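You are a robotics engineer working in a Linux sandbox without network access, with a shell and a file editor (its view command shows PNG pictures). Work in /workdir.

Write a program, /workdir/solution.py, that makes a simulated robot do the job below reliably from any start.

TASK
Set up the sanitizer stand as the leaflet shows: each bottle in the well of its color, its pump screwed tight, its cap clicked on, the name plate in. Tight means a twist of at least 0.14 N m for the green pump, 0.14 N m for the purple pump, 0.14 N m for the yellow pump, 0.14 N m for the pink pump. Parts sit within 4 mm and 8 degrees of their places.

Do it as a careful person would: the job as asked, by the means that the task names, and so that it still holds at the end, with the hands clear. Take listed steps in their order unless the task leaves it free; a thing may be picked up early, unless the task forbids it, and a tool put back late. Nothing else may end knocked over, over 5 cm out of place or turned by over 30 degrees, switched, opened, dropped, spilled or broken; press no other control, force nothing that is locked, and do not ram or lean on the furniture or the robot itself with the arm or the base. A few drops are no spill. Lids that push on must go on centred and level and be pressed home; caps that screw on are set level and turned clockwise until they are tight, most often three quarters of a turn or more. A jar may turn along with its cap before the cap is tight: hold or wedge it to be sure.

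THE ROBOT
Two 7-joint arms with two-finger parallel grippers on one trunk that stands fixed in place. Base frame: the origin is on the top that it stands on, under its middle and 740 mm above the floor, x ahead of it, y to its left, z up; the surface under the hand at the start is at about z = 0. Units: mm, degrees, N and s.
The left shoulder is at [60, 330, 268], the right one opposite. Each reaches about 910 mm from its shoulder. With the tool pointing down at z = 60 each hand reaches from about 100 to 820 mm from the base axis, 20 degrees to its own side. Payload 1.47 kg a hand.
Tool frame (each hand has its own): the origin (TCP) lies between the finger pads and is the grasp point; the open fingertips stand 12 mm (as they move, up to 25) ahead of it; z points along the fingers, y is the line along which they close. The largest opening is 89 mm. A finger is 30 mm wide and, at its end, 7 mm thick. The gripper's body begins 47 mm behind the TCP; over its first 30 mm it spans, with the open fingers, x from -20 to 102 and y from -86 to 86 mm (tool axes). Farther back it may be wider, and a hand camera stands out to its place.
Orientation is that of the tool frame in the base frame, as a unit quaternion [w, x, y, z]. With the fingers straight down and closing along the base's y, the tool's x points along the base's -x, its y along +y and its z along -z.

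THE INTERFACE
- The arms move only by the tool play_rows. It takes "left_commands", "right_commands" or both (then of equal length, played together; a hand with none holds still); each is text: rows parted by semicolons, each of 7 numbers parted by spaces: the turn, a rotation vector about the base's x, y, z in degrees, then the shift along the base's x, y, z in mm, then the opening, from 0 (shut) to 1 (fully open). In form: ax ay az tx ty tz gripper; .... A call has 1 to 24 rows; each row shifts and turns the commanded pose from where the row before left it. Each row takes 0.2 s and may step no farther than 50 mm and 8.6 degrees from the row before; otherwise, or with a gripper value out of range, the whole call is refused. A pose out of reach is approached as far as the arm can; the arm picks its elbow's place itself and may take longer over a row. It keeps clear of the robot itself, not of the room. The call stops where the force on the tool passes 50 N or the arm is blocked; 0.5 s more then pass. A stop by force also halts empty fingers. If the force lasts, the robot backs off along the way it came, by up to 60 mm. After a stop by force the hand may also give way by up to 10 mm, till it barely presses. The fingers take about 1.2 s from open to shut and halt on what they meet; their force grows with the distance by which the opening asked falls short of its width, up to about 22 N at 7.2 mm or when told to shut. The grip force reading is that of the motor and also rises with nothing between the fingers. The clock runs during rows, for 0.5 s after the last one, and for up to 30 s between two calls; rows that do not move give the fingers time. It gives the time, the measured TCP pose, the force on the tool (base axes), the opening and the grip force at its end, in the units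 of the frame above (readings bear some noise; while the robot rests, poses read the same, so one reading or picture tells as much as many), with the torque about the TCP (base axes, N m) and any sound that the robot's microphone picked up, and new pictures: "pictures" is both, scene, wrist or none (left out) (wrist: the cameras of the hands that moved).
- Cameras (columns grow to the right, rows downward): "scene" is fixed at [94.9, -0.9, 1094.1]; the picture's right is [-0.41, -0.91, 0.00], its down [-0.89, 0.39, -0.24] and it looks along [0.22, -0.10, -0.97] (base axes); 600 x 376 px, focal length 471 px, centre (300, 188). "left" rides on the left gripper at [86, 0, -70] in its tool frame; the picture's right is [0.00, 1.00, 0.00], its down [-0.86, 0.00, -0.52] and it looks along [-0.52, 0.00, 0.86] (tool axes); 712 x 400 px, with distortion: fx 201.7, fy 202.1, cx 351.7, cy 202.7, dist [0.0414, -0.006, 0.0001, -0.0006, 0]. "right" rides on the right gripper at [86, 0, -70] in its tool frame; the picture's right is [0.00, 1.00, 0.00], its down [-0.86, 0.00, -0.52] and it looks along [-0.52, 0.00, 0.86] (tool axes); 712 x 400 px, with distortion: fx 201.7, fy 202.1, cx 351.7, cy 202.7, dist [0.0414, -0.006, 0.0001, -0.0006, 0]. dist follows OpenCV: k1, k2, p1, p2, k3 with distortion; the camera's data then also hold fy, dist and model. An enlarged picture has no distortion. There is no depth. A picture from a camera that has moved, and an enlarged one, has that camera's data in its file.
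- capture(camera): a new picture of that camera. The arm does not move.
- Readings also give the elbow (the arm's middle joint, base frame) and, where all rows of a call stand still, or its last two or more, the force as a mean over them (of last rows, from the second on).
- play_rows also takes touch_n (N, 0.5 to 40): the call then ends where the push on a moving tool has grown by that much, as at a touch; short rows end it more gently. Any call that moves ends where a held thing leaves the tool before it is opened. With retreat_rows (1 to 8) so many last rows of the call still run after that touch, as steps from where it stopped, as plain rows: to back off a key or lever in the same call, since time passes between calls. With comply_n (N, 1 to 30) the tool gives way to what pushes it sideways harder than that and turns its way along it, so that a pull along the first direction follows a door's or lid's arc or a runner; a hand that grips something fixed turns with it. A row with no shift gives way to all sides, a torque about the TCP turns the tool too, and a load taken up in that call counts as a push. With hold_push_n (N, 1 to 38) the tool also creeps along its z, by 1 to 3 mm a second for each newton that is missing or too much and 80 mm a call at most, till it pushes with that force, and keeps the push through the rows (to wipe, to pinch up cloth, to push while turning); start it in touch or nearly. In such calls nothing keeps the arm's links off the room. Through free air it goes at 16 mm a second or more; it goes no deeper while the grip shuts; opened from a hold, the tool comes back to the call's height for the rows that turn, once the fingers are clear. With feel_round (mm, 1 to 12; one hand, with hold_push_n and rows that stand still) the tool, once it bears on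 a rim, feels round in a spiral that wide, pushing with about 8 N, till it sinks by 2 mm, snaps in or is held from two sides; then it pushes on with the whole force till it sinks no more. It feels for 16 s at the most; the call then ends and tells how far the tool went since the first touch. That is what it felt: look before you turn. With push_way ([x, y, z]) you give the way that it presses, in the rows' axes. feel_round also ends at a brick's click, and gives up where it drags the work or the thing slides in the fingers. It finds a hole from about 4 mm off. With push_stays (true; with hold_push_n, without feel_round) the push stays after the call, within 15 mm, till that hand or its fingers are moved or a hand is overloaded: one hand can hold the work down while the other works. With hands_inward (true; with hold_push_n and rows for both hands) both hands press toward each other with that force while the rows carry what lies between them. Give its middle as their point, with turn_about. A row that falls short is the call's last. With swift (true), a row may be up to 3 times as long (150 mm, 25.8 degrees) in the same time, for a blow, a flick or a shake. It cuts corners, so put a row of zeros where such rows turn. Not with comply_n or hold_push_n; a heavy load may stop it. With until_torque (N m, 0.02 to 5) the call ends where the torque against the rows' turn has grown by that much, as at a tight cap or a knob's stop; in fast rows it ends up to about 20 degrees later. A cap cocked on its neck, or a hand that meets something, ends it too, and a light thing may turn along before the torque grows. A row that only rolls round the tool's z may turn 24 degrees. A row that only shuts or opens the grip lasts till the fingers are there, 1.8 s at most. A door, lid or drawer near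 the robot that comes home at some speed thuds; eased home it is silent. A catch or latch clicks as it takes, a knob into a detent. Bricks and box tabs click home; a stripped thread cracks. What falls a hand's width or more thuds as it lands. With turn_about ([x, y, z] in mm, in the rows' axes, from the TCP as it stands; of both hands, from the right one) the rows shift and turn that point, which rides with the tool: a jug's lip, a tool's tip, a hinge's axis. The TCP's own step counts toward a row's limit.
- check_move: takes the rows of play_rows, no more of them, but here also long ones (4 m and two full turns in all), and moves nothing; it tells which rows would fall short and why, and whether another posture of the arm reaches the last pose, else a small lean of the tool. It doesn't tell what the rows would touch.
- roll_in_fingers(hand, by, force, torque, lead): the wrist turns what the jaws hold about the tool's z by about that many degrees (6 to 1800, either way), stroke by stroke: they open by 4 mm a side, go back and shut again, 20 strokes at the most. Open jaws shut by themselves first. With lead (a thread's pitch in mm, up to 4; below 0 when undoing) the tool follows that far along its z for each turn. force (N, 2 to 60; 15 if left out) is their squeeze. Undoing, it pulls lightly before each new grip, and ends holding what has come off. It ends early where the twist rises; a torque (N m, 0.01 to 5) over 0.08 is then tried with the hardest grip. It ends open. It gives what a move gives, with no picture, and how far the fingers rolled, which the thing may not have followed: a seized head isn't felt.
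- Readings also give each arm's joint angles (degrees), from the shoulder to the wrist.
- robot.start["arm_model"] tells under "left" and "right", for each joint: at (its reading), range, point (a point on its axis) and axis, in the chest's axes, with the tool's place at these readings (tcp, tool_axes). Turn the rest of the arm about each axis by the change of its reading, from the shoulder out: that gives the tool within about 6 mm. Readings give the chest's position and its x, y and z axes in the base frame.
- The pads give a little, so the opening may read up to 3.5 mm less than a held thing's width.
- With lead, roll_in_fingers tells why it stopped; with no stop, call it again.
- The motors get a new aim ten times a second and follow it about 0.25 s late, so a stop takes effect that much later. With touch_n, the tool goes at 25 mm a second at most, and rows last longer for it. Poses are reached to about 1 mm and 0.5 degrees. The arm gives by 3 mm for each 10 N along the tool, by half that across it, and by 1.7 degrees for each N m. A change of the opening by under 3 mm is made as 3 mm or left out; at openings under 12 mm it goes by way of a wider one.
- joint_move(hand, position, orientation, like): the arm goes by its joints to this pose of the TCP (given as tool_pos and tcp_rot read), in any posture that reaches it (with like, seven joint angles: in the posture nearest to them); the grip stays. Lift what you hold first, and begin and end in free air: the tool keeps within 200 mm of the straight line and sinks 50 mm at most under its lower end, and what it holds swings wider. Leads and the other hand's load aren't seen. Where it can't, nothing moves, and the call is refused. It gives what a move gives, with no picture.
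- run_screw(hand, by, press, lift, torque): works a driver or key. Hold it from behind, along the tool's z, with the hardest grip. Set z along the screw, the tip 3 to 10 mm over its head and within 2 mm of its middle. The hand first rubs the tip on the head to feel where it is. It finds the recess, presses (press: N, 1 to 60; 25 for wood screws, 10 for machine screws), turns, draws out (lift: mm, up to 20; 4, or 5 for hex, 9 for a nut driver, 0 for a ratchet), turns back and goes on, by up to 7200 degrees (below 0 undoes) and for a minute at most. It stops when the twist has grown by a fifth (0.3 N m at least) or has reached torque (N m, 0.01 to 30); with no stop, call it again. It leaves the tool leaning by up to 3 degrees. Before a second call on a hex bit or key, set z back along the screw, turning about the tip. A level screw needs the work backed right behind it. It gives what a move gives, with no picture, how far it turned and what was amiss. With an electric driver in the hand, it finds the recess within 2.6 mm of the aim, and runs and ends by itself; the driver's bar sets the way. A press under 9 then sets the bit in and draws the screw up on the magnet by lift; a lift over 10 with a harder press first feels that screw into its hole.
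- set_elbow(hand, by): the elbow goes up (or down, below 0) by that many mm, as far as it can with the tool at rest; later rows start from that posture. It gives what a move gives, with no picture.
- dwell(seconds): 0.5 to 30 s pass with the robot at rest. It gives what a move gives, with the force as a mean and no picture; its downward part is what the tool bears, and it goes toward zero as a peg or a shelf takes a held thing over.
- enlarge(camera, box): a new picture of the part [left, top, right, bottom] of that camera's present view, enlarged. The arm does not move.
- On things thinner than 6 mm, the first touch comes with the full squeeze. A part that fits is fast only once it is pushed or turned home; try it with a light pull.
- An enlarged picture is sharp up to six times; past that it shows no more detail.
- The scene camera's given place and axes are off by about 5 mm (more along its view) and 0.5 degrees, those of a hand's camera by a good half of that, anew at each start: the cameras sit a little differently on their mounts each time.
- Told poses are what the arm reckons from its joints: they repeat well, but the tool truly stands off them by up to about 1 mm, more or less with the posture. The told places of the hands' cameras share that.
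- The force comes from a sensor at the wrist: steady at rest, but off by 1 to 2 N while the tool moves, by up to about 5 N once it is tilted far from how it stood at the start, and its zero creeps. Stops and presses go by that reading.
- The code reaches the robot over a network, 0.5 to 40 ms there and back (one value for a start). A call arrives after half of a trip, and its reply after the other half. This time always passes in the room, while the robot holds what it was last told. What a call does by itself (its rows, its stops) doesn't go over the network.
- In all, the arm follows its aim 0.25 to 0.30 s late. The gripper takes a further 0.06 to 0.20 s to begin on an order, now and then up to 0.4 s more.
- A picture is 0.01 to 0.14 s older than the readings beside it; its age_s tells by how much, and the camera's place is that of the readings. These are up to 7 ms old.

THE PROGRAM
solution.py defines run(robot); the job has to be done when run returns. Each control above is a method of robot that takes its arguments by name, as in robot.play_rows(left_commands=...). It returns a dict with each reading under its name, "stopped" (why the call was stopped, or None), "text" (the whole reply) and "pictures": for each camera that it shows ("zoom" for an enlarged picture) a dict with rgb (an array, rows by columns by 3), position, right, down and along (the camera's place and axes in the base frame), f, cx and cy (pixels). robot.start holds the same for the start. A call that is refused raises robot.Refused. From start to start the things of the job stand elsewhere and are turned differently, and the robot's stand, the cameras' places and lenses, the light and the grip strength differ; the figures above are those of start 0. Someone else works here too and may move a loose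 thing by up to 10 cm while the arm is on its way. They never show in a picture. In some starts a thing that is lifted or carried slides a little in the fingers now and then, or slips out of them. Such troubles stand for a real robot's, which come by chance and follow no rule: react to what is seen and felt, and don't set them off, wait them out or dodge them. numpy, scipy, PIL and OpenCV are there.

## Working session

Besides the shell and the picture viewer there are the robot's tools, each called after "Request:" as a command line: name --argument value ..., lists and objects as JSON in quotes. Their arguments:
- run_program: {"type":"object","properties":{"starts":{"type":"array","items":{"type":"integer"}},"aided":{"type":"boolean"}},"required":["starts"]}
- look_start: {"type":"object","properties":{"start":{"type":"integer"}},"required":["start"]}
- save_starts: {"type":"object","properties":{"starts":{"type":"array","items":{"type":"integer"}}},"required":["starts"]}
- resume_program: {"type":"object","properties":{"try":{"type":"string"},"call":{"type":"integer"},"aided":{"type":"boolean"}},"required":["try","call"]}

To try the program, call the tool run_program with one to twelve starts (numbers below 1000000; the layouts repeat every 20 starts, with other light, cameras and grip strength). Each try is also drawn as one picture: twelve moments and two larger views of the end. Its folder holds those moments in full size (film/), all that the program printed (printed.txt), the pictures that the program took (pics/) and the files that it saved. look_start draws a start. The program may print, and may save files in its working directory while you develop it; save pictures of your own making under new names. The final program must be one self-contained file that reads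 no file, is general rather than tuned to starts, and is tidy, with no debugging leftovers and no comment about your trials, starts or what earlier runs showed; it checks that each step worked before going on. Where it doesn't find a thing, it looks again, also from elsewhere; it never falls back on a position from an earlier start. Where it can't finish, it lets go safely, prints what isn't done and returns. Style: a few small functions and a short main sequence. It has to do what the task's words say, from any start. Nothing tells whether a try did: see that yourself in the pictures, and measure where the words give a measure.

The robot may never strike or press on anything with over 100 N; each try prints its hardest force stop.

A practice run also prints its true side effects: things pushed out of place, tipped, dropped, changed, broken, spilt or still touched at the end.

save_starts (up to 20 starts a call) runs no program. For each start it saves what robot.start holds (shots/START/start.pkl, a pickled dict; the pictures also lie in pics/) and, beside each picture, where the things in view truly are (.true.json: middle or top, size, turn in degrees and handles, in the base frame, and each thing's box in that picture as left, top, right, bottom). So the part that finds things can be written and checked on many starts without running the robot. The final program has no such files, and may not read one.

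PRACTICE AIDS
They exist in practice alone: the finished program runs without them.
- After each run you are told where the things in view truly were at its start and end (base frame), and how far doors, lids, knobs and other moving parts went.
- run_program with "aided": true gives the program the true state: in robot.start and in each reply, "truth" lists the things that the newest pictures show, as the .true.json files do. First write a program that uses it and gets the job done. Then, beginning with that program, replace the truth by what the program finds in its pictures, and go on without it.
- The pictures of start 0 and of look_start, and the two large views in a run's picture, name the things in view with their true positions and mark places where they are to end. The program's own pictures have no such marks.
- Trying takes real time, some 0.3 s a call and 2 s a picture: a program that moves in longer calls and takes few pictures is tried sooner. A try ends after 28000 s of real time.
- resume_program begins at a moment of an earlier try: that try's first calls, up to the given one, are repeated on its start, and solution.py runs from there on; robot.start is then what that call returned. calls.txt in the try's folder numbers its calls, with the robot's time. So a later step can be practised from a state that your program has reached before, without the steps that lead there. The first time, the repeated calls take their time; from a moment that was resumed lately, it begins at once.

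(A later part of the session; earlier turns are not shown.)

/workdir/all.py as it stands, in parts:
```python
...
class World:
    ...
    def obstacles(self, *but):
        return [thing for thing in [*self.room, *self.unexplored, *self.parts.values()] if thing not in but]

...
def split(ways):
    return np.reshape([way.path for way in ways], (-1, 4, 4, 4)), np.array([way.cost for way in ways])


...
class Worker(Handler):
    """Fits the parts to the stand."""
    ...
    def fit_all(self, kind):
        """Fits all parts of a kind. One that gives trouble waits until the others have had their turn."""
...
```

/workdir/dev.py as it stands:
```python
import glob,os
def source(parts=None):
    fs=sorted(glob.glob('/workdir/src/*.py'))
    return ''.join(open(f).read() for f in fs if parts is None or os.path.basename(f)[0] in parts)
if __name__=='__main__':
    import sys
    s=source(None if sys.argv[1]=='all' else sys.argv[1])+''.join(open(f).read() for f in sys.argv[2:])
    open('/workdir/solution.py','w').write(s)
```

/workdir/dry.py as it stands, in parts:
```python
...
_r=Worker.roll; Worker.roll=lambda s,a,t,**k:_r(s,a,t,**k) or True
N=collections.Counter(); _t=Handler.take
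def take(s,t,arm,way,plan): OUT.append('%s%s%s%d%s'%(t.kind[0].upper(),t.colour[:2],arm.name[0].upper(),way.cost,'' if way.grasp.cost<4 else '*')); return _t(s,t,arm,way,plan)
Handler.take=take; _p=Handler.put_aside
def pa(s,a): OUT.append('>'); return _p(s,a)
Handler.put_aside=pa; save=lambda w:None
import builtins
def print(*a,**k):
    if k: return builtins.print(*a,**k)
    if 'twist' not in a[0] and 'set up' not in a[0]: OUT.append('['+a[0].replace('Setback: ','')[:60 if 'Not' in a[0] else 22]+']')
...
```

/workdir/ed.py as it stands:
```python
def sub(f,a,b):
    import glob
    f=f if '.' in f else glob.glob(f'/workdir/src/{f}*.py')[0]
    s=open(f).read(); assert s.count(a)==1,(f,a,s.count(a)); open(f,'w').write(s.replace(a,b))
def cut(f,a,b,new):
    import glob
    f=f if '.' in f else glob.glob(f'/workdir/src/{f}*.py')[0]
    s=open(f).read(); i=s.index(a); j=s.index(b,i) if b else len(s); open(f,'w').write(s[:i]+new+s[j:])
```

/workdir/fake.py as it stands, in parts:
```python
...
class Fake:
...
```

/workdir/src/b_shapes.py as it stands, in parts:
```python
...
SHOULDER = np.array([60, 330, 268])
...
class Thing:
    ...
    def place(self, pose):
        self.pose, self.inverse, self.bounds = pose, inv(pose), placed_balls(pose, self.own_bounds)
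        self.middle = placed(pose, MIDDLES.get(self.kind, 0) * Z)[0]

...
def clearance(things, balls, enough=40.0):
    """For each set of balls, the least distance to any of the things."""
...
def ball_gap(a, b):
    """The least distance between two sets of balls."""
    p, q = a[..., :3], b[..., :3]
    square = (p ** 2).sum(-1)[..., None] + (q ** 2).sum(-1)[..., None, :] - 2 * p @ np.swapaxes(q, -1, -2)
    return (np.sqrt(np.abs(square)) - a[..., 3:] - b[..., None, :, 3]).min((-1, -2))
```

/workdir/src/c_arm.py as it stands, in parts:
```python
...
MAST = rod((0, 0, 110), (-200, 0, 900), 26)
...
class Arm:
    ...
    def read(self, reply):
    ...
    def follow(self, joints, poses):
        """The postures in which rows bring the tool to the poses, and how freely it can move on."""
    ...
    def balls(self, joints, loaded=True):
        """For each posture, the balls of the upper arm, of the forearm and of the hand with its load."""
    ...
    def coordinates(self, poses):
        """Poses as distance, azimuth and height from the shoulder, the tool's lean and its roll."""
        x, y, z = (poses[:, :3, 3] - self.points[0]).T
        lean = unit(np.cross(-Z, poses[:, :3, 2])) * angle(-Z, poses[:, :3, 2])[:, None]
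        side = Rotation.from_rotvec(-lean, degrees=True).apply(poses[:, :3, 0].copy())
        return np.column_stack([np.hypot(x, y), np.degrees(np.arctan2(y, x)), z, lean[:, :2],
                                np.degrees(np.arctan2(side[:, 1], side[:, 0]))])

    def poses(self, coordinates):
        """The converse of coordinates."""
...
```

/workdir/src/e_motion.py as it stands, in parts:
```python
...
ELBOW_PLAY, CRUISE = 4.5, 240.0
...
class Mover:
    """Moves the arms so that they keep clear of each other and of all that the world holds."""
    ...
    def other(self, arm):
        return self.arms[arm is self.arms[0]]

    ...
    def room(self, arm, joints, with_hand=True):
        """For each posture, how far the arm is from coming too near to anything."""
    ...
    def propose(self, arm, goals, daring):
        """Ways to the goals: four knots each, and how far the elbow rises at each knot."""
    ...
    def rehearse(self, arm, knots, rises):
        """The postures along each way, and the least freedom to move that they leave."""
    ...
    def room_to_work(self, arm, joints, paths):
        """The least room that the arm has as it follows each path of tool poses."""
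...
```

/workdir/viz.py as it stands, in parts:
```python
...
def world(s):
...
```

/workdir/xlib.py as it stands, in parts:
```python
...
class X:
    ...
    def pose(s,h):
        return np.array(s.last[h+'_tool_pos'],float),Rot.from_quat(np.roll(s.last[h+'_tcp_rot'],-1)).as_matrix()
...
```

```bash
cd /workdir && sed -i 's/_t=Handler.take/_t=Worker.take/; s/^Handler.take=take; _p=Handler.put_aside/Worker.take=take; _p=Worker.put_aside/; s/^Handler.put_aside=pa/Worker.put_aside=pa/' dry.py && cat off.py fake.py && OMP_NUM_THREADS=1 python3 dry.py -v 2 2>&1 | grep -v "^[0-9]*   \. " | cut -c1-200 | head -90
```

```text
# offline header with the dev wrapper: w=st('014_start9',100); p=pk('014_start9',93)
import sys,os; sys.path.insert(0,"/workdir"); os.makedirs('/tmp/off',exist_ok=True); os.chdir('/tmp/off')
import dev; _s=dev.source()+open('/workdir/dbg.py').read(); open('/workdir/all.py','w').write(_s); exec(compile(_s,'/workdir/all.py','exec'))
LOG=sys.stdout; track=_fit; Picture.__init__=_pic
class NoRobot: start=None
def st(run,n):
    import fake,copy
    w=restore(NoRobot,f'{run}/state{n}.pkl'); w.robot=fake.Fake(0,globals()); w.robot.arms={a.name:copy.copy(a) for a in w.arms}; return w
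def pk(run,n,w=None):
    d,name,state,things=pickle.load(open(f'/workdir/runs/{run}/p{n}.pkl','rb')); d['rgb']=cv2.imdecode(d['rgb'],1)
    if w is None:
        f=f'/workdir/runs/{run}/start.pkl'
        if not os.path.exists(f): f=pickle.load(open(glob.glob(f'/workdir/runs/{run}/state*.pkl')[0],'rb'))['start']
        s=pickle.load(open(f,'rb')); arms=[Arm(x,s) for x in('left','right')]
    else: arms=w.arms
    for a in arms: a.joints,a.gap,a.pose,a.mount=state[a.name]
    p=Picture(d,arms[name=='right'],arms); p.things=[Thing(*t) for t in things]; p.by={(t.kind,t.colour):t for t in p.things}; p.n=n; return p
_sheet=sheet
def sheet(ims,n): _sheet(ims,n,'/workdir/v/m.png')
exec('def wire'+open('/workdir/viz.py').read().split('def wire')[1])
# kinematic stand-in for the robot, for offline planner tests
import sys,glob,json,pickle,time; sys.path.insert(0,'/workdir')
import numpy as np
def truth(s):
    th={}
    for f in glob.glob(f'/workdir/shots/{s%20}/pics/*.true.json'):
        for t in json.load(open(f))['things']: th[t['name'],t['size'][2]]=t
    return list(th.values())
class Fake:
    class Refused(Exception): pass
    def __init__(s,n,G):
        s.G=G; s.start=pickle.load(open(f'/workdir/shots/{n}/start.pkl','rb')); s.start['truth']=truth(n); s.arms={h:G['Arm'](h,s.start) for h in('left','right')}; s.t=0; s.n=0
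    def reply(s):
        r={'stopped':None,'t':s.t,'text':''}; s.n+=1
        for h,a in s.arms.items():
            r[h+'_tool_pos']=a.pose[:3,3].copy(); r[h+'_tcp_rot']=np.roll(s.G['Rotation'].from_matrix(a.pose[:3,:3]).as_quat(),1); r[h+'_joint angles']=a.joints.copy(); r[h+'_finger_gap']=a.gap; r[h+'_ft_force']=[0,0,0]; r[h+'_ft_torque']=[0,0,0]
        return r
    def play_rows(s,left_commands=None,right_commands=None,**k):
        a=s.arms['left' if left_commands else 'right']
        for row in (left_commands or right_commands).split(';'):
            v=np.array(row.split(),float); assert np.linalg.norm(v[:3])<=8.6 or np.linalg.norm(v[3:6])<1e-6, v
            assert np.linalg.norm(v[3:6])<=50
            a.pose=s.G['moved'](a.pose,v[:6]); q,e=a.follow(a.joints[None],a.pose[None]); a.joints=q[0]; a.gap=v[6]*88.8; s.t+=.2
            if e[0]<-3: print('EASE',e,q)
        s.t+=.5; return s.reply()
    def set_elbow(s,hand,by):
        a=s.arms[hand]; a.joints=a.lift_elbow(a.joints[None],np.array([by-np.sign(by)*4.5]))[0][-1][0]; s.t+=1.2; return s.reply()
    def capture(s,camera,box=None):
        r=s.reply(); r['pictures']={camera:{}}; return r
    enlarge=capture
0 advance green bottle [0s sim 0]
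2 take green bottle left cost 5.0 tilt 20 slant 20 [444.6 120.9 143.3] [444.6 120.9  73.3] [2s sim 10]
11 insert left [2s sim 28]
18 advance purple bottle [2s sim 39]
18 take purple bottle left cost 5.0 tilt 0 slant 0 [289.6 504.  147.6] [289.6 504.   77.6] [3s sim 39]
26 insert left [3s sim 50]
33 advance yellow bottle [5s sim 62]
33 take yellow bottle left cost 5.1 tilt 0 slant 0 [439.8 426.3 147.6] [439.8 426.3  77.6] [7s sim 62]
41 insert left [7s sim 74]
48 advance pink bottle [8s sim 85]
48 advance pink bottle [8s sim 85]
48 move_aside [9s sim 85]
48 take pink pump left cost 0.3 tilt 75 slant 7 [380.2  -0.3 121.3] [380.2  -0.3  51.3] [14s sim 85]
58 put_aside left [14s sim 100]
69 advance pink bottle [16s sim 117]
69 take pink bottle left cost 10.1 tilt 20 slant 20 [155.5 263.  143.3] [155.5 263.   73.3] [18s sim 117]
78 insert left [18s sim 130]
85 advance green pump [19s sim 141]
88 advance purple pump [23s sim 148]
88 take purple pump right cost 10.6 tilt 75 slant 12 [ 495.1 -239.8  174.9] [ 466.8 -211.5   34.9] [26s sim 148]
97 insert right [26s sim 163]
104 screw purple pump [26s sim 175]
113 advance yellow pump [27s sim 195]
113 advance pink pump [27s sim 195]
113 take pink pump left cost 10.0 tilt 75 slant 15 [341.3 331.2 105.2] [341.3 331.2  35.2] [30s sim 195]
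121 insert left [30s sim 206]
128 screw pink pump [31s sim 219]
136 advance green pump [31s sim 235]
138 move_aside [36s sim 242]
138 take pink cap left cost -2.2 tilt 15 slant 15 [483.8   4.6 105.4] [483.8   4.6  35.4] [51s sim 242]
146 put_aside left [51s sim 257]
153 advance yellow pump [52s sim 270]
153 move_aside [53s sim 270]
154 take yellow pump right cost 15.7 tilt 90 slant 15 [ 493.1 -294.9  157.6] [ 468.5 -315.9   36.9] [56s sim 274]
161 put_aside right [56s sim 286]
169 advance green pump [58s sim 299]
170 move_aside [64s sim 303]
170 take yellow pump right cost 11.5 tilt 90 slant 15 [ 459.9 -365.3  155.9] [ 427.8 -360.9   35.1] [72s sim 303]
178 put_aside right [73s sim 319]
185 advance yellow pump [73s sim 332]
185 take yellow pump right cost 12.9 tilt 75 slant 15 [ 444.9 -383.5  105.1] [ 444.9 -383.5   35.1] [76s sim 332]
192 insert right [76s sim 343]
199 screw yellow pump [77s sim 355]
199   SETBACK screw the right arm has no free way
199 advance green pump [82s sim 355]
199 take green pump right cost 16.4 tilt 75 slant 19 [ 512.7 -124.3  173.9] [ 464.2 -100.8   38.7] [84s sim 355]
210 insert right [84s sim 373]
210   SETBACK insert the right arm has no free way
210 advance green pump [87s sim 373]
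210 insert right [87s sim 373]
210   SETBACK insert the right arm has no free way
210 advance green pump [89s sim 373]
210 insert right [89s sim 373]
210   SETBACK insert the right arm has no free way
210 advance green pump [92s sim 373]
210 insert right [92s sim 373]
210   SETBACK insert the right arm has no free way
210 advance green pump [95s sim 373]
210 put_aside right [95s sim 373]
210   SETBACK put_aside the right arm has no free way
210 advance green pump [97s sim 373]
210 insert right [97s sim 373]
210   SETBACK insert the right arm has no free way
210 advance green pump [99s sim 373]
210 insert right [99s sim 373]
210   SETBACK insert the right arm has no free way
210 advance green pump [102s sim 373]
210 insert right [102s sim 373]
210   SETBACK insert the right arm has no free way
210 advance green pump [105s sim 373]
210 put_aside right [105s sim 373]
210   SETBACK put_aside the right arm has no free way
210 advance yellow pump [107s sim 373]
210 put_aside right [107s sim 373]
220 advance yellow pump [109s sim 392]
220 screw yellow pump [109s sim 392]
220   SETBACK screw the right arm has no free way
220 advance yellow pump [111s sim 392]
220 screw yellow pump [111s sim 392]
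233 advance purple cap [113s sim 417]
235 take purple cap right cost 9.5 tilt 30 slant 30 [ 141.1 -138.1  113.5] [ 141.1 -138.1   43.5] [116s sim 423]
244 insert right [116s sim 436]
251 advance yellow cap [116s sim 446]
251 take yellow cap right cost 9.2 tilt 30 slant 30 [ 130.7 -229.4  104. ] [ 130.7 -229.4   34. ] [120s sim 446]
259 insert right [120s sim 459]
267 advance pink cap [120s sim 472]
269 take pink cap left cost 5.0 tilt 0 slant 0 [380.  400.  109.9] [380.  400.   39.9] [123s sim 478]
276 insert left [123s sim 489]
283 advance teal plate [124s sim 501]
283 take teal plate left cost 18.8 tilt 20 slant 20 [224.5 463.1 124. ] [224.5 463.1  54. ] [125s sim 501]
```

```bash
cd /workdir && cat > /tmp/d1.py <<'E'
import sys; sys.argv=['x','99']
src=open('/workdir/dry.py').read().split("for s in [int(a)")[0]; exec(src)
OUT=[]; s=2; R=fake.Fake(s,globals()); w=Worker(R); w.world=world(s)
_tr=Mover.travel; K=[0]
def tr(self,arm,paths,costs=0.0,plan=None):
    try: return _tr(self,arm,paths,costs,plan)
    except Setback:
        K[0]+=1; pickle.dump((arm.name,np.asarray(paths),costs,[(a.joints,a.gap,a.pose,a.held and a.held.key,a.hold,a.width) for a in self.arms],[(t.kind,t.colour,t.pose) for t in self.world.obstacles()]),open('/tmp/fail%d.pkl'%K[0],'wb'))
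        builtins.print('FAIL',arm.name,len(paths),arm.joints,arm.pose[:3,3],arm.follow(arm.joints[None],arm.pose[None])[1],self.room(arm,arm.joints[None]))
        if K[0]>=2: sys.exit()
        raise
Mover.travel=tr
builtins.print(w.arms[1].limits)
for kind in ("bottle","pump"): w.fit_all(kind)
E
OMP_NUM_THREADS=1 python3 /tmp/d1.py
```

```text
[[-175. -116. -175.   -3. -175.  -95. -175.]
 [ 175.  118.  175.  181.  175.  178.  175.]]
FAIL right 40 [ 70.6   1.1  15.9 134.3 -82.4  76.8 133.9] [306.5  80.  256.1] [28.8] [33.7]
FAIL right 17 [ 63.6  25.7 -53.9 103.   34.6  78.5 160.1] [ 512.7 -124.3  173.9] [7.9] [45.1]
```

```bash
cd /workdir && cat > /tmp/d2.py <<'E'
import sys; sys.argv=['x','99']
src=open('/workdir/dry.py').read().split("for s in [int(a)")[0]; exec(src); print=builtins.print
def load(k,s=2):
    name,paths,costs,arms,things=pickle.load(open('/tmp/fail%d.pkl'%k,'rb'))
    R=fake.Fake(s,globals()); w=Worker(R); w.world=world(s)
    for kd,c,p in things:
        if (kd,c) in w.world.parts: w.world.parts[kd,c].place(p)
    for a,(j,g,p,h,hold,wd) in zip(w.arms,arms): a.joints,a.gap,a.pose,a.held,a.hold,a.width=j,g,p,h and w.world.parts[h],hold,wd
    return w,w.arms[name=='right'],paths,costs
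for k in (1,2):
    w,arm,paths,costs=load(k); costs=np.zeros(len(paths))+costs
    print('stand',w.world.stand.pose[:3,3],w.world.stand.pose[:3,0],'other',w.other(arm).pose[:3,3],w.other(arm).joints)
    print(arm.coordinates(arm.pose[None])); print(arm.coordinates(paths[:,0])[:17])
    for d in (0,.3,1,1,1.4):
        choices=np.repeat(range(len(paths)), 2 * (max(1, 200 // len(paths)) if d else 1))
        knots,rises=w.propose(arm,paths[choices,0],d); passed,ease=w.rehearse(arm,knots,rises); live=np.flatnonzero(ease>0)
        rooms=w.room_to_work(arm,passed[live,-1],paths[choices[live]])
        ok=[(lambda r:(r-np.minimum(0,np.maximum.accumulate(r)-1)).min())(w.room(arm,np.vstack([arm.joints,passed[i]]))) for i in live[rooms>0][:40]]
        print(d,len(choices),len(live),(rooms>0).sum(),np.sort(rooms)[::-1][:5],np.sort(ok)[::-1][:6])
E
OMP_NUM_THREADS=1 python3 /tmp/d2.py
```

```text
stand [325.2 112.2   0. ] [ 0. -1. -0.] other [220.  607.1 368.1] [ 11.7 -49.9 -41.7 119.2 -31.2 100.6  20.5]
[[478.4  59.  -12.    0.7 -75.    0.6]]
[[ 320.  -60.  100.    0.    0.    0.]
 [ 320.  -60.  100.    0.    0.   45.]
 [ 320.  -60.  100.    0.    0.   90.]
 [ 320.  -60.  100.    0.    0.  135.]
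 [ 320.  -60.  100.    0.    0.  180.]
 [ 320.  -60.  100.    0.    0. -135.]
 [ 320.  -60.  100.    0.    0.  -90.]
 [ 320.  -60.  100.    0.    0.  -45.]
 [ 320.  -40.  100.    0.    0.    0.]
 [ 320.  -40.  100.    0.    0.   45.]
 [ 320.  -40.  100.    0.    0.   90.]
 [ 320.  -40.  100.    0.    0.  135.]
 [ 320.  -40.  100.    0.    0.  180.]
 [ 320.  -40.  100.    0.    0. -135.]
 [ 320.  -40.  100.    0.    0.  -90.]
 [ 320.  -40.  100.    0.    0.  -45.]
 [ 320.  -20.  100.    0.    0.    0.]]
0 80 41 0 [-29.8 -42.  -51.  -54.  -65.4] []
0.3 400 90 0 [-28.  -35.4 -35.4 -38.7 -47.9] []
1 400 16 0 [-103.5 -103.5 -109.8 -125.5 -129.8] []
1 400 25 0 [-63.2 -70.  -74.8 -78.3 -85. ] []
1.4 400 9 0 [ -75.9 -105.2 -114.9 -131.4 -161.9] []
stand [325.2 112.2   0. ] [ 0. -1. -0.] other [220.  607.1 368.1] [ 11.7 -49.9 -41.7 119.2 -31.2 100.6  20.5]
[[ 497.2   24.4  -94.2   11.    15.2 -162.2]]
[[ 616.7   64.6  -12.   -75.    -0.7   90.6]
 [ 591.3   65.5  -12.     0.7  -75.  -179.4]
 [ 608.4   62.2  -12.    -0.7   75.     0.6]
 [ 614.    65.   -12.   -72.2  -20.1  105.6]
 [ 618.3   64.2  -12.   -72.6   18.7   75.6]
 [ 596.    65.6  -12.   -18.7  -72.6  165.6]
 [ 612.5   62.5  -12.   -20.1   72.2   15.6]
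 [ 587.1   65.2  -12.    20.1  -72.2 -164.4]
 [ 603.8   62.1  -12.    18.7   72.6  -14.4]
 [ 610.3   65.3  -12.   -64.6  -38.1  120.6]
 [ 618.7   63.7  -12.   -65.3   36.9   60.6]
 [ 601.    65.7  -12.   -36.9  -65.3  150.6]
 [ 615.7   62.9  -12.   -38.1   64.6   30.6]
 [ 605.9   65.6  -12.   -52.5  -53.6  135.6]
 [ 617.8   63.3  -12.   -53.6   52.5   45.6]
 [ 583.7   64.9  -12.    38.1  -64.6 -149.4]
 [ 598.8   62.   -12.    36.9   65.3  -29.4]]
0 34 0 0 [] []
0.3 374 1 0 [-43.3] []
1 374 0 0 [] []
1 374 0 0 [] []
1.4 374 1 0 [-53.1] []
```

```bash
cd /workdir && cat > /tmp/d3.py <<'E'
exec(open('/tmp/d2.py').read().split('for k in (1,2)')[0])
def gaps(self,arm,joints):
    other = self.other(arm)
    robot = np.vstack([MAST] + [b[0] for b in other.balls(other.joints[None])]); robot = robot[robot[:, 3] > 6]
    upper, fore, hand = arm.balls(joints)
    things = self.world.obstacles(arm.held, other.held)
    links, bulk = np.concatenate([upper[:, 5:], fore], 1), hand[:, hand[0, :, 3] > 6]
    g={'l-'+str(t)+str(i):clearance([t],links,70)-12 for i,t in enumerate(things)}
    g.update({'h-'+str(t)+str(i):clearance([t],hand,70)-15 for i,t in enumerate(things)})
    g.update(lr=ball_gap(links, robot) - 25,br=ball_gap(bulk, robot) - 25,bu=ball_gap(bulk, upper) - 8,fu=ball_gap(fore[:, -12:], upper) - 10,bf=ball_gap(bulk, fore[:, :-13]) - 5)
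    return {k:round(float(v[0])) for k,v in g.items() if v[0]<5}
w,arm,paths,costs=load(1); print(w.world.low,w.world.high)
choices=np.repeat(range(len(paths)),2); knots,rises=w.propose(arm,paths[choices,0],0); passed,ease=w.rehearse(arm,knots,rises)
for i in np.flatnonzero(ease>0)[::3]: print(knots[i,3],passed[i,-1],gaps(w,arm,passed[i,-1:]))
w,arm,paths,costs=load(2)
# goal postures by random-seed IK
rng=np.random.default_rng(0); n=3000; ch=rng.integers(len(paths),size=n); q=rng.uniform(*arm.limits,(n,7))*.8
for _ in range(15): q,e=arm.follow(q,paths[ch,0]); q=(q+180)%360-180
ok=np.flatnonzero(e>0); r=w.room_to_work(arm,q[ok],paths[ch[ok]]); print(len(ok),(r>0).sum())
for i in np.argsort(-r)[:60:4]: print(ch[ok[i]],q[ok[i]],'%.0f'%r[i])
E
OMP_NUM_THREADS=1 python3 /tmp/d3.py
```

```text
[   0. -528.    0.] [744. 716. 200.]
[320. -60. 100.   0.   0.  -0.] [ 43.9 -74.8 -40.6 115.2 -48.8 123.4  -1. ] {'l-wall2': -186, 'h-wall2': -157}
[320. -60. 100.   0.   0. 135.] [  62.1  -87.5  -32.3  112.5  -55.8  139.8 -122.8] {'l-wall2': -220, 'h-wall2': -141}
[320. -60. 100.   0.   0. -90.] [ 30.7 -64.1 -43.4 117.1 -42.  112.5  79.2] {'l-wall2': -170, 'h-wall2': -202}
[320. -40. 100.   0.   0.  45.] [ 59.3 -71.1 -41.9 115.9 -46.5 119.5 -29.3] {'l-wall2': -192, 'h-wall2': -70}
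[320. -40. 100.   0.   0. 180.] [  77.2  -84.5  -34.9  113.2  -54.2  135.4 -151.3] {'l-wall2': -207, 'h-wall2': -85}
[320. -40. 100.   0.   0. -45.] [ 46.2 -60.5 -43.6 117.7 -39.5 109.3  50.9] {'l-wall2': -158, 'h-wall2': -103}
[320. -20. 100.   0.   0.  90.] [ 73.7 -66.6 -43.  116.7 -43.6 114.9 -58.5] {'l-wall2': -169}
[ 320.  -20.  100.    0.    0. -135.] [ 38.4 -42.3 -37.  120.3 -24.   95.3 142. ] {'l-wall2': -83, 'h-wall2': -7}
[320.   0. 100.   0.   0.  -0.] [ 65.5 -46.1 -39.8 119.8 -27.8  97.8  31.4] {'l-wall2': -103}
[320.   0. 100.   0.   0. 135.] [ 86.4 -60.7 -43.6 117.6 -39.6 109.4 -88.9] {'l-wall2': -130}
[320.   0. 100.   0.   0. -90.] [ 50.8 -38.9 -33.3 120.7 -20.2  93.1 112.6] {'l-wall2': -69}
[320.  20. 100.   0.   0.  45.] [ 75.4 -40.9 -35.6 120.5 -22.4  94.3   0.2] {'l-wall2': -76}
[320.  20. 100.   0.   0. 180.] [  96.4  -53.2  -42.7  118.8  -33.9  103.1 -121.2] {'l-wall2': -92}
[320.  20. 100.   0.   0. -90.] [ 54.6 -33.8 -23.8 121.3 -13.   90.2 124.4] {'l-wall2': -42}
389 80
16 [ 78.1  72.5 -82.   76.8 130.6 142.8  62.8] 24
15 [  68.6    5.1    9.2  129.1 -111.4   49.9  -44.2] 24
16 [36.4 42.3  3.8 75.4 64.3 99.9 57.7] 23
16 [34.6 42.4  6.7 75.6 62.8 98.8 58.1] 23
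16 [ 51.   43.8 -19.3  74.6  76.5 109.   55. ] 23
16 [-104.5  -63.9  109.4   75.4  115.4  135.5   57.6] 23
16 [ 74.5  61.6 -67.2  75.1 111.6 133.4  56.6] 23
15 [  -0.9   54.2   93.2  133.9 -134.1   91.3  -66.9] 23
16 [-109.2  -55.9  122.9   74.5  102.   127.4   54.8] 22
16 [ 64.8  50.2 -44.   74.3  91.8 120.3  54. ] 22
16 [ 66.6  51.6 -47.5  74.4  94.3 122.1  54.1] 22
16 [-113.3  -51.8  132.1   74.3   94.7  122.4   54.1] 22
16 [ 78.8  77.3 -87.5  77.7 139.8 146.2  66.9] 22
16 [10.8 50.5 45.5 77.8 39.2 84.6 67.4] 22
16 [ 5.3 55.6 56.  78.6 30.6 80.8 71.7] 21
```

```bash
cd /workdir && cat > /tmp/d4.py <<'E'
exec(open('/tmp/d2.py').read().split('for k in (1,2)')[0])
w,arm,paths,costs=load(2)
choices=np.array([16,16]); knots,rises=w.propose(arm,paths[choices,0],0); print(knots)
for k in range(2):
  q=arm.joints[None]
  for leg in range(3):
    for p in np.linspace(knots[k,leg],knots[k,leg+1],12)[1:]:
        q,e=arm.follow(q,arm.poses(p[None])); 
        if leg==1: print(k,leg,q,e)
E
OMP_NUM_THREADS=1 python3 /tmp/d4.py
```

```text
[[[ 497.2   24.4  -94.2   11.    15.2 -162.2]
  [ 497.2   24.4  240.    11.    15.2 -162.2]
  [ 598.8   62.   240.    36.9   65.3  -29.4]
  [ 598.8   62.   -12.    36.9   65.3  -29.4]]

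 [[ 497.2   24.4  -94.2   11.    15.2 -162.2]
  [ 497.2   24.4  240.    11.    15.2 -162.2]
  [ 598.8   62.   240.    36.9   65.3 -389.4]
  [ 598.8   62.   -12.    36.9   65.3 -389.4]]]
0 1 [[ 34.1  50.9  -7.5 -24.6   4.5 185.1 232.1]] [-1.]
0 1 [[-10.1   7.3  25.1  54.2  11.8 113.9 168.3]] [-1.]
0 1 [[-31.1   5.   51.4  55.4  22.2  97.2 160.3]] [-1.]
0 1 [[-31.1  27.5 108.1  56.6  22.2  86.1 190.4]] [-1.]
0 1 [[ 37.7  62.7  60.6  -1.  -10.5 149.5 172.3]] [-1.]
0 1 [[ 40.1  63.4  62.4  -1.  -11.7 141.2 165.3]] [-1.]
0 1 [[ 49.1  67.1  63.4  -6.9 -12.5 147.4 156.1]] [-1.]
0 1 [[-22.3  34.3 102.6  61.1  30.8  82.3 133.8]] [-1.]
0 1 [[ 13.8  55.2  71.9  31.7  13.1 110.8 128.5]] [-1.]
0 1 [[ 32.8  62.7  73.5   6.    8.7 116.9 122.2]] [-15.3]
0 1 [[ 37.8  64.4  75.4   2.7   9.7 114.  110.9]] [-1.3]
1 1 [[ 34.1  43.1  -7.5 -43.6  33.2 201.6 232.1]] [-1.]
1 1 [[ 15.   39.1 -12.8  12.8  45.4 139.3 239.7]] [-1.]
1 1 [[ 25.8  39.1 -58.5  12.8  51.  144.2 237.4]] [-1.]
1 1 [[ 94.3  22.5 -78.   46.2  -5.1 144.2 237.4]] [-1.]
1 1 [[ 79.9  22.5   2.   46.2  -5.1 144.2 237.4]] [-1.]
1 1 [[ 79.9  22.5   4.1  46.2  -5.1 144.2 317.4]] [-1.]
1 1 [[ 62.3  16.3 -28.7  46.2  22.3 121.4 317.4]] [-1.]
1 1 [[ 61.3  16.3 -40.1  46.2  49.8 125.6 350.4]] [-1.]
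1 1 [[ 52.6  27.7 -48.6  46.2  74.  134.4 381.2]] [-1.]
1 1 [[ 29.3  69.1 -24.   -9.  115.  119.8 453. ]] [-1.]
1 1 [[ 36.6  64.6 -27.8   2.8 112.2 118.8 468.2]] [-300.2]
```

```bash
cd /workdir && python3 - <<'E'
from ed import sub
sub('e','ELBOW_PLAY, CRUISE = 4.5, 240.0','ELBOW_PLAY, CRUISE = 4.5, 270.0')
sub('e','np.maximum(knots[:, 1:3, 2], CRUISE)','np.maximum(knots[:, 1:3, 2], CRUISE - SHOULDER[2])')
E
(OMP_NUM_THREADS=1 python3 dry.py 0 1 2 3 4 5 > /tmp/a.txt 2>&1 &  OMP_NUM_THREADS=1 python3 dry.py 8 9 13 14 16 17 19 > /tmp/b.txt 2>&1; wait); cat /tmp/a.txt /tmp/b.txt
```

```text
0 BgrL3 BpuL4 ByeL3 BpiR5 PyeR17 PgrR10* > PpuR12* > PpiR13 PgrL9 PpuR9 CgrR4 CpuR4 CyeR4 CpiR4 PteR18 | sim 378 cpu 55
1 BgrL3 BpuL3 ByeL3 BpiL5 PgrR11 PpuR9 PyeR14 PpiR25* CgrR5 CpuR4 CyeR5 CpiR4 PteL20 | sim 357 cpu 43
2 BgrL4 BpuL4 ByeL4 PpiL-1 > BpiL7 PgrR23 PpuR9 PpiL9 PyeR14* > PyeL10 CgrR5 CpuR6 CyeR6 CpiR5 PteL20 | sim 402 cpu 77
3 BgrL4 BpuL3 ByeL4 BpiL4 PgrR22* PpuR9 PyeR15 PpiL6 > PpiL9 CgrL4 CpuR4 CyeR4 CpiR4 PteL20 | sim 371 cpu 87
4 BgrL4 BpuL3 ByeL4 BpiL5 PgrR10 PpuR8 PyeR13 PpiR11 CgrR5 CpuR6 CyeR4 CpiR5 PteL19 | sim 362 cpu 56
5 BgrL4 BpuL3 ByeL3 BpiL4 PpuR18* PpiR9 CpuR0 > PyeR15* > PgrR13 PyeR9 CgrR6 CpuL4 CyeR9 CpiR7 PteL19 | sim 426 cpu 117
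8 BgrL4 BpuL3 ByeL3 BpiL3 PgrR9 PpuR6 PyeR13 PpiL11 CgrL4 CpuR5 CyeR5 CpiR6 PteL24 | sim 341 cpu 48
9 BgrR4 BpuL4 ByeL4 BpiR5 PgrR8 PpuR9 PyeR20* PpiR8 CgrR10 CpuR6 CyeR6 CpiR5 PteL10 | sim 337 cpu 53
13 BgrL3 BpuL3 ByeL3 BpiL3 PgrL11 PpuR10 PyeR9 PpiR12 CgrL4 CpuR6 CyeR4 CpiR5 PteL19 | sim 323 cpu 47
14 BgrL3 BpuL3 ByeL3 BpiL3 PpuR10 PyeR14 PgrR10* > PpiL19 PgrL9 CgrL4 CpuR4 CyeL4 CpiL4 PteL18 | sim 362 cpu 63
16 BgrL4 BpuL4 ByeL3 BpiL3 PgrR15 PpuR22* PyeR23* PpiR16* > PpiL9 CgrR6 CpuR6 CyeR5 CpiL5 PteL18 | sim 384 cpu 73
17 BgrL5 BpuL4 ByeL4 BpiL3 PgrR14 PyeR6 PpiR11 PpuR0 > PpuL10 CgrR8 CpuR4 CyeR4 CpiR8 PteL20 | sim 368 cpu 70
19 BgrL4 BpuL4 ByeL3 BpiL10 PgrR23* PpuR12 PpiR10 PyeR10* > PyeL9 CgrR6 CpuR4 CyeR5 CpiR4 PteL19 | sim 370 cpu 71
```

```bash
cd /workdir && python3 dev.py all dbg.py && df -h /workdir | tail -1
```

```text
/dev/vda        252G  3.2G   78G   4% /
```

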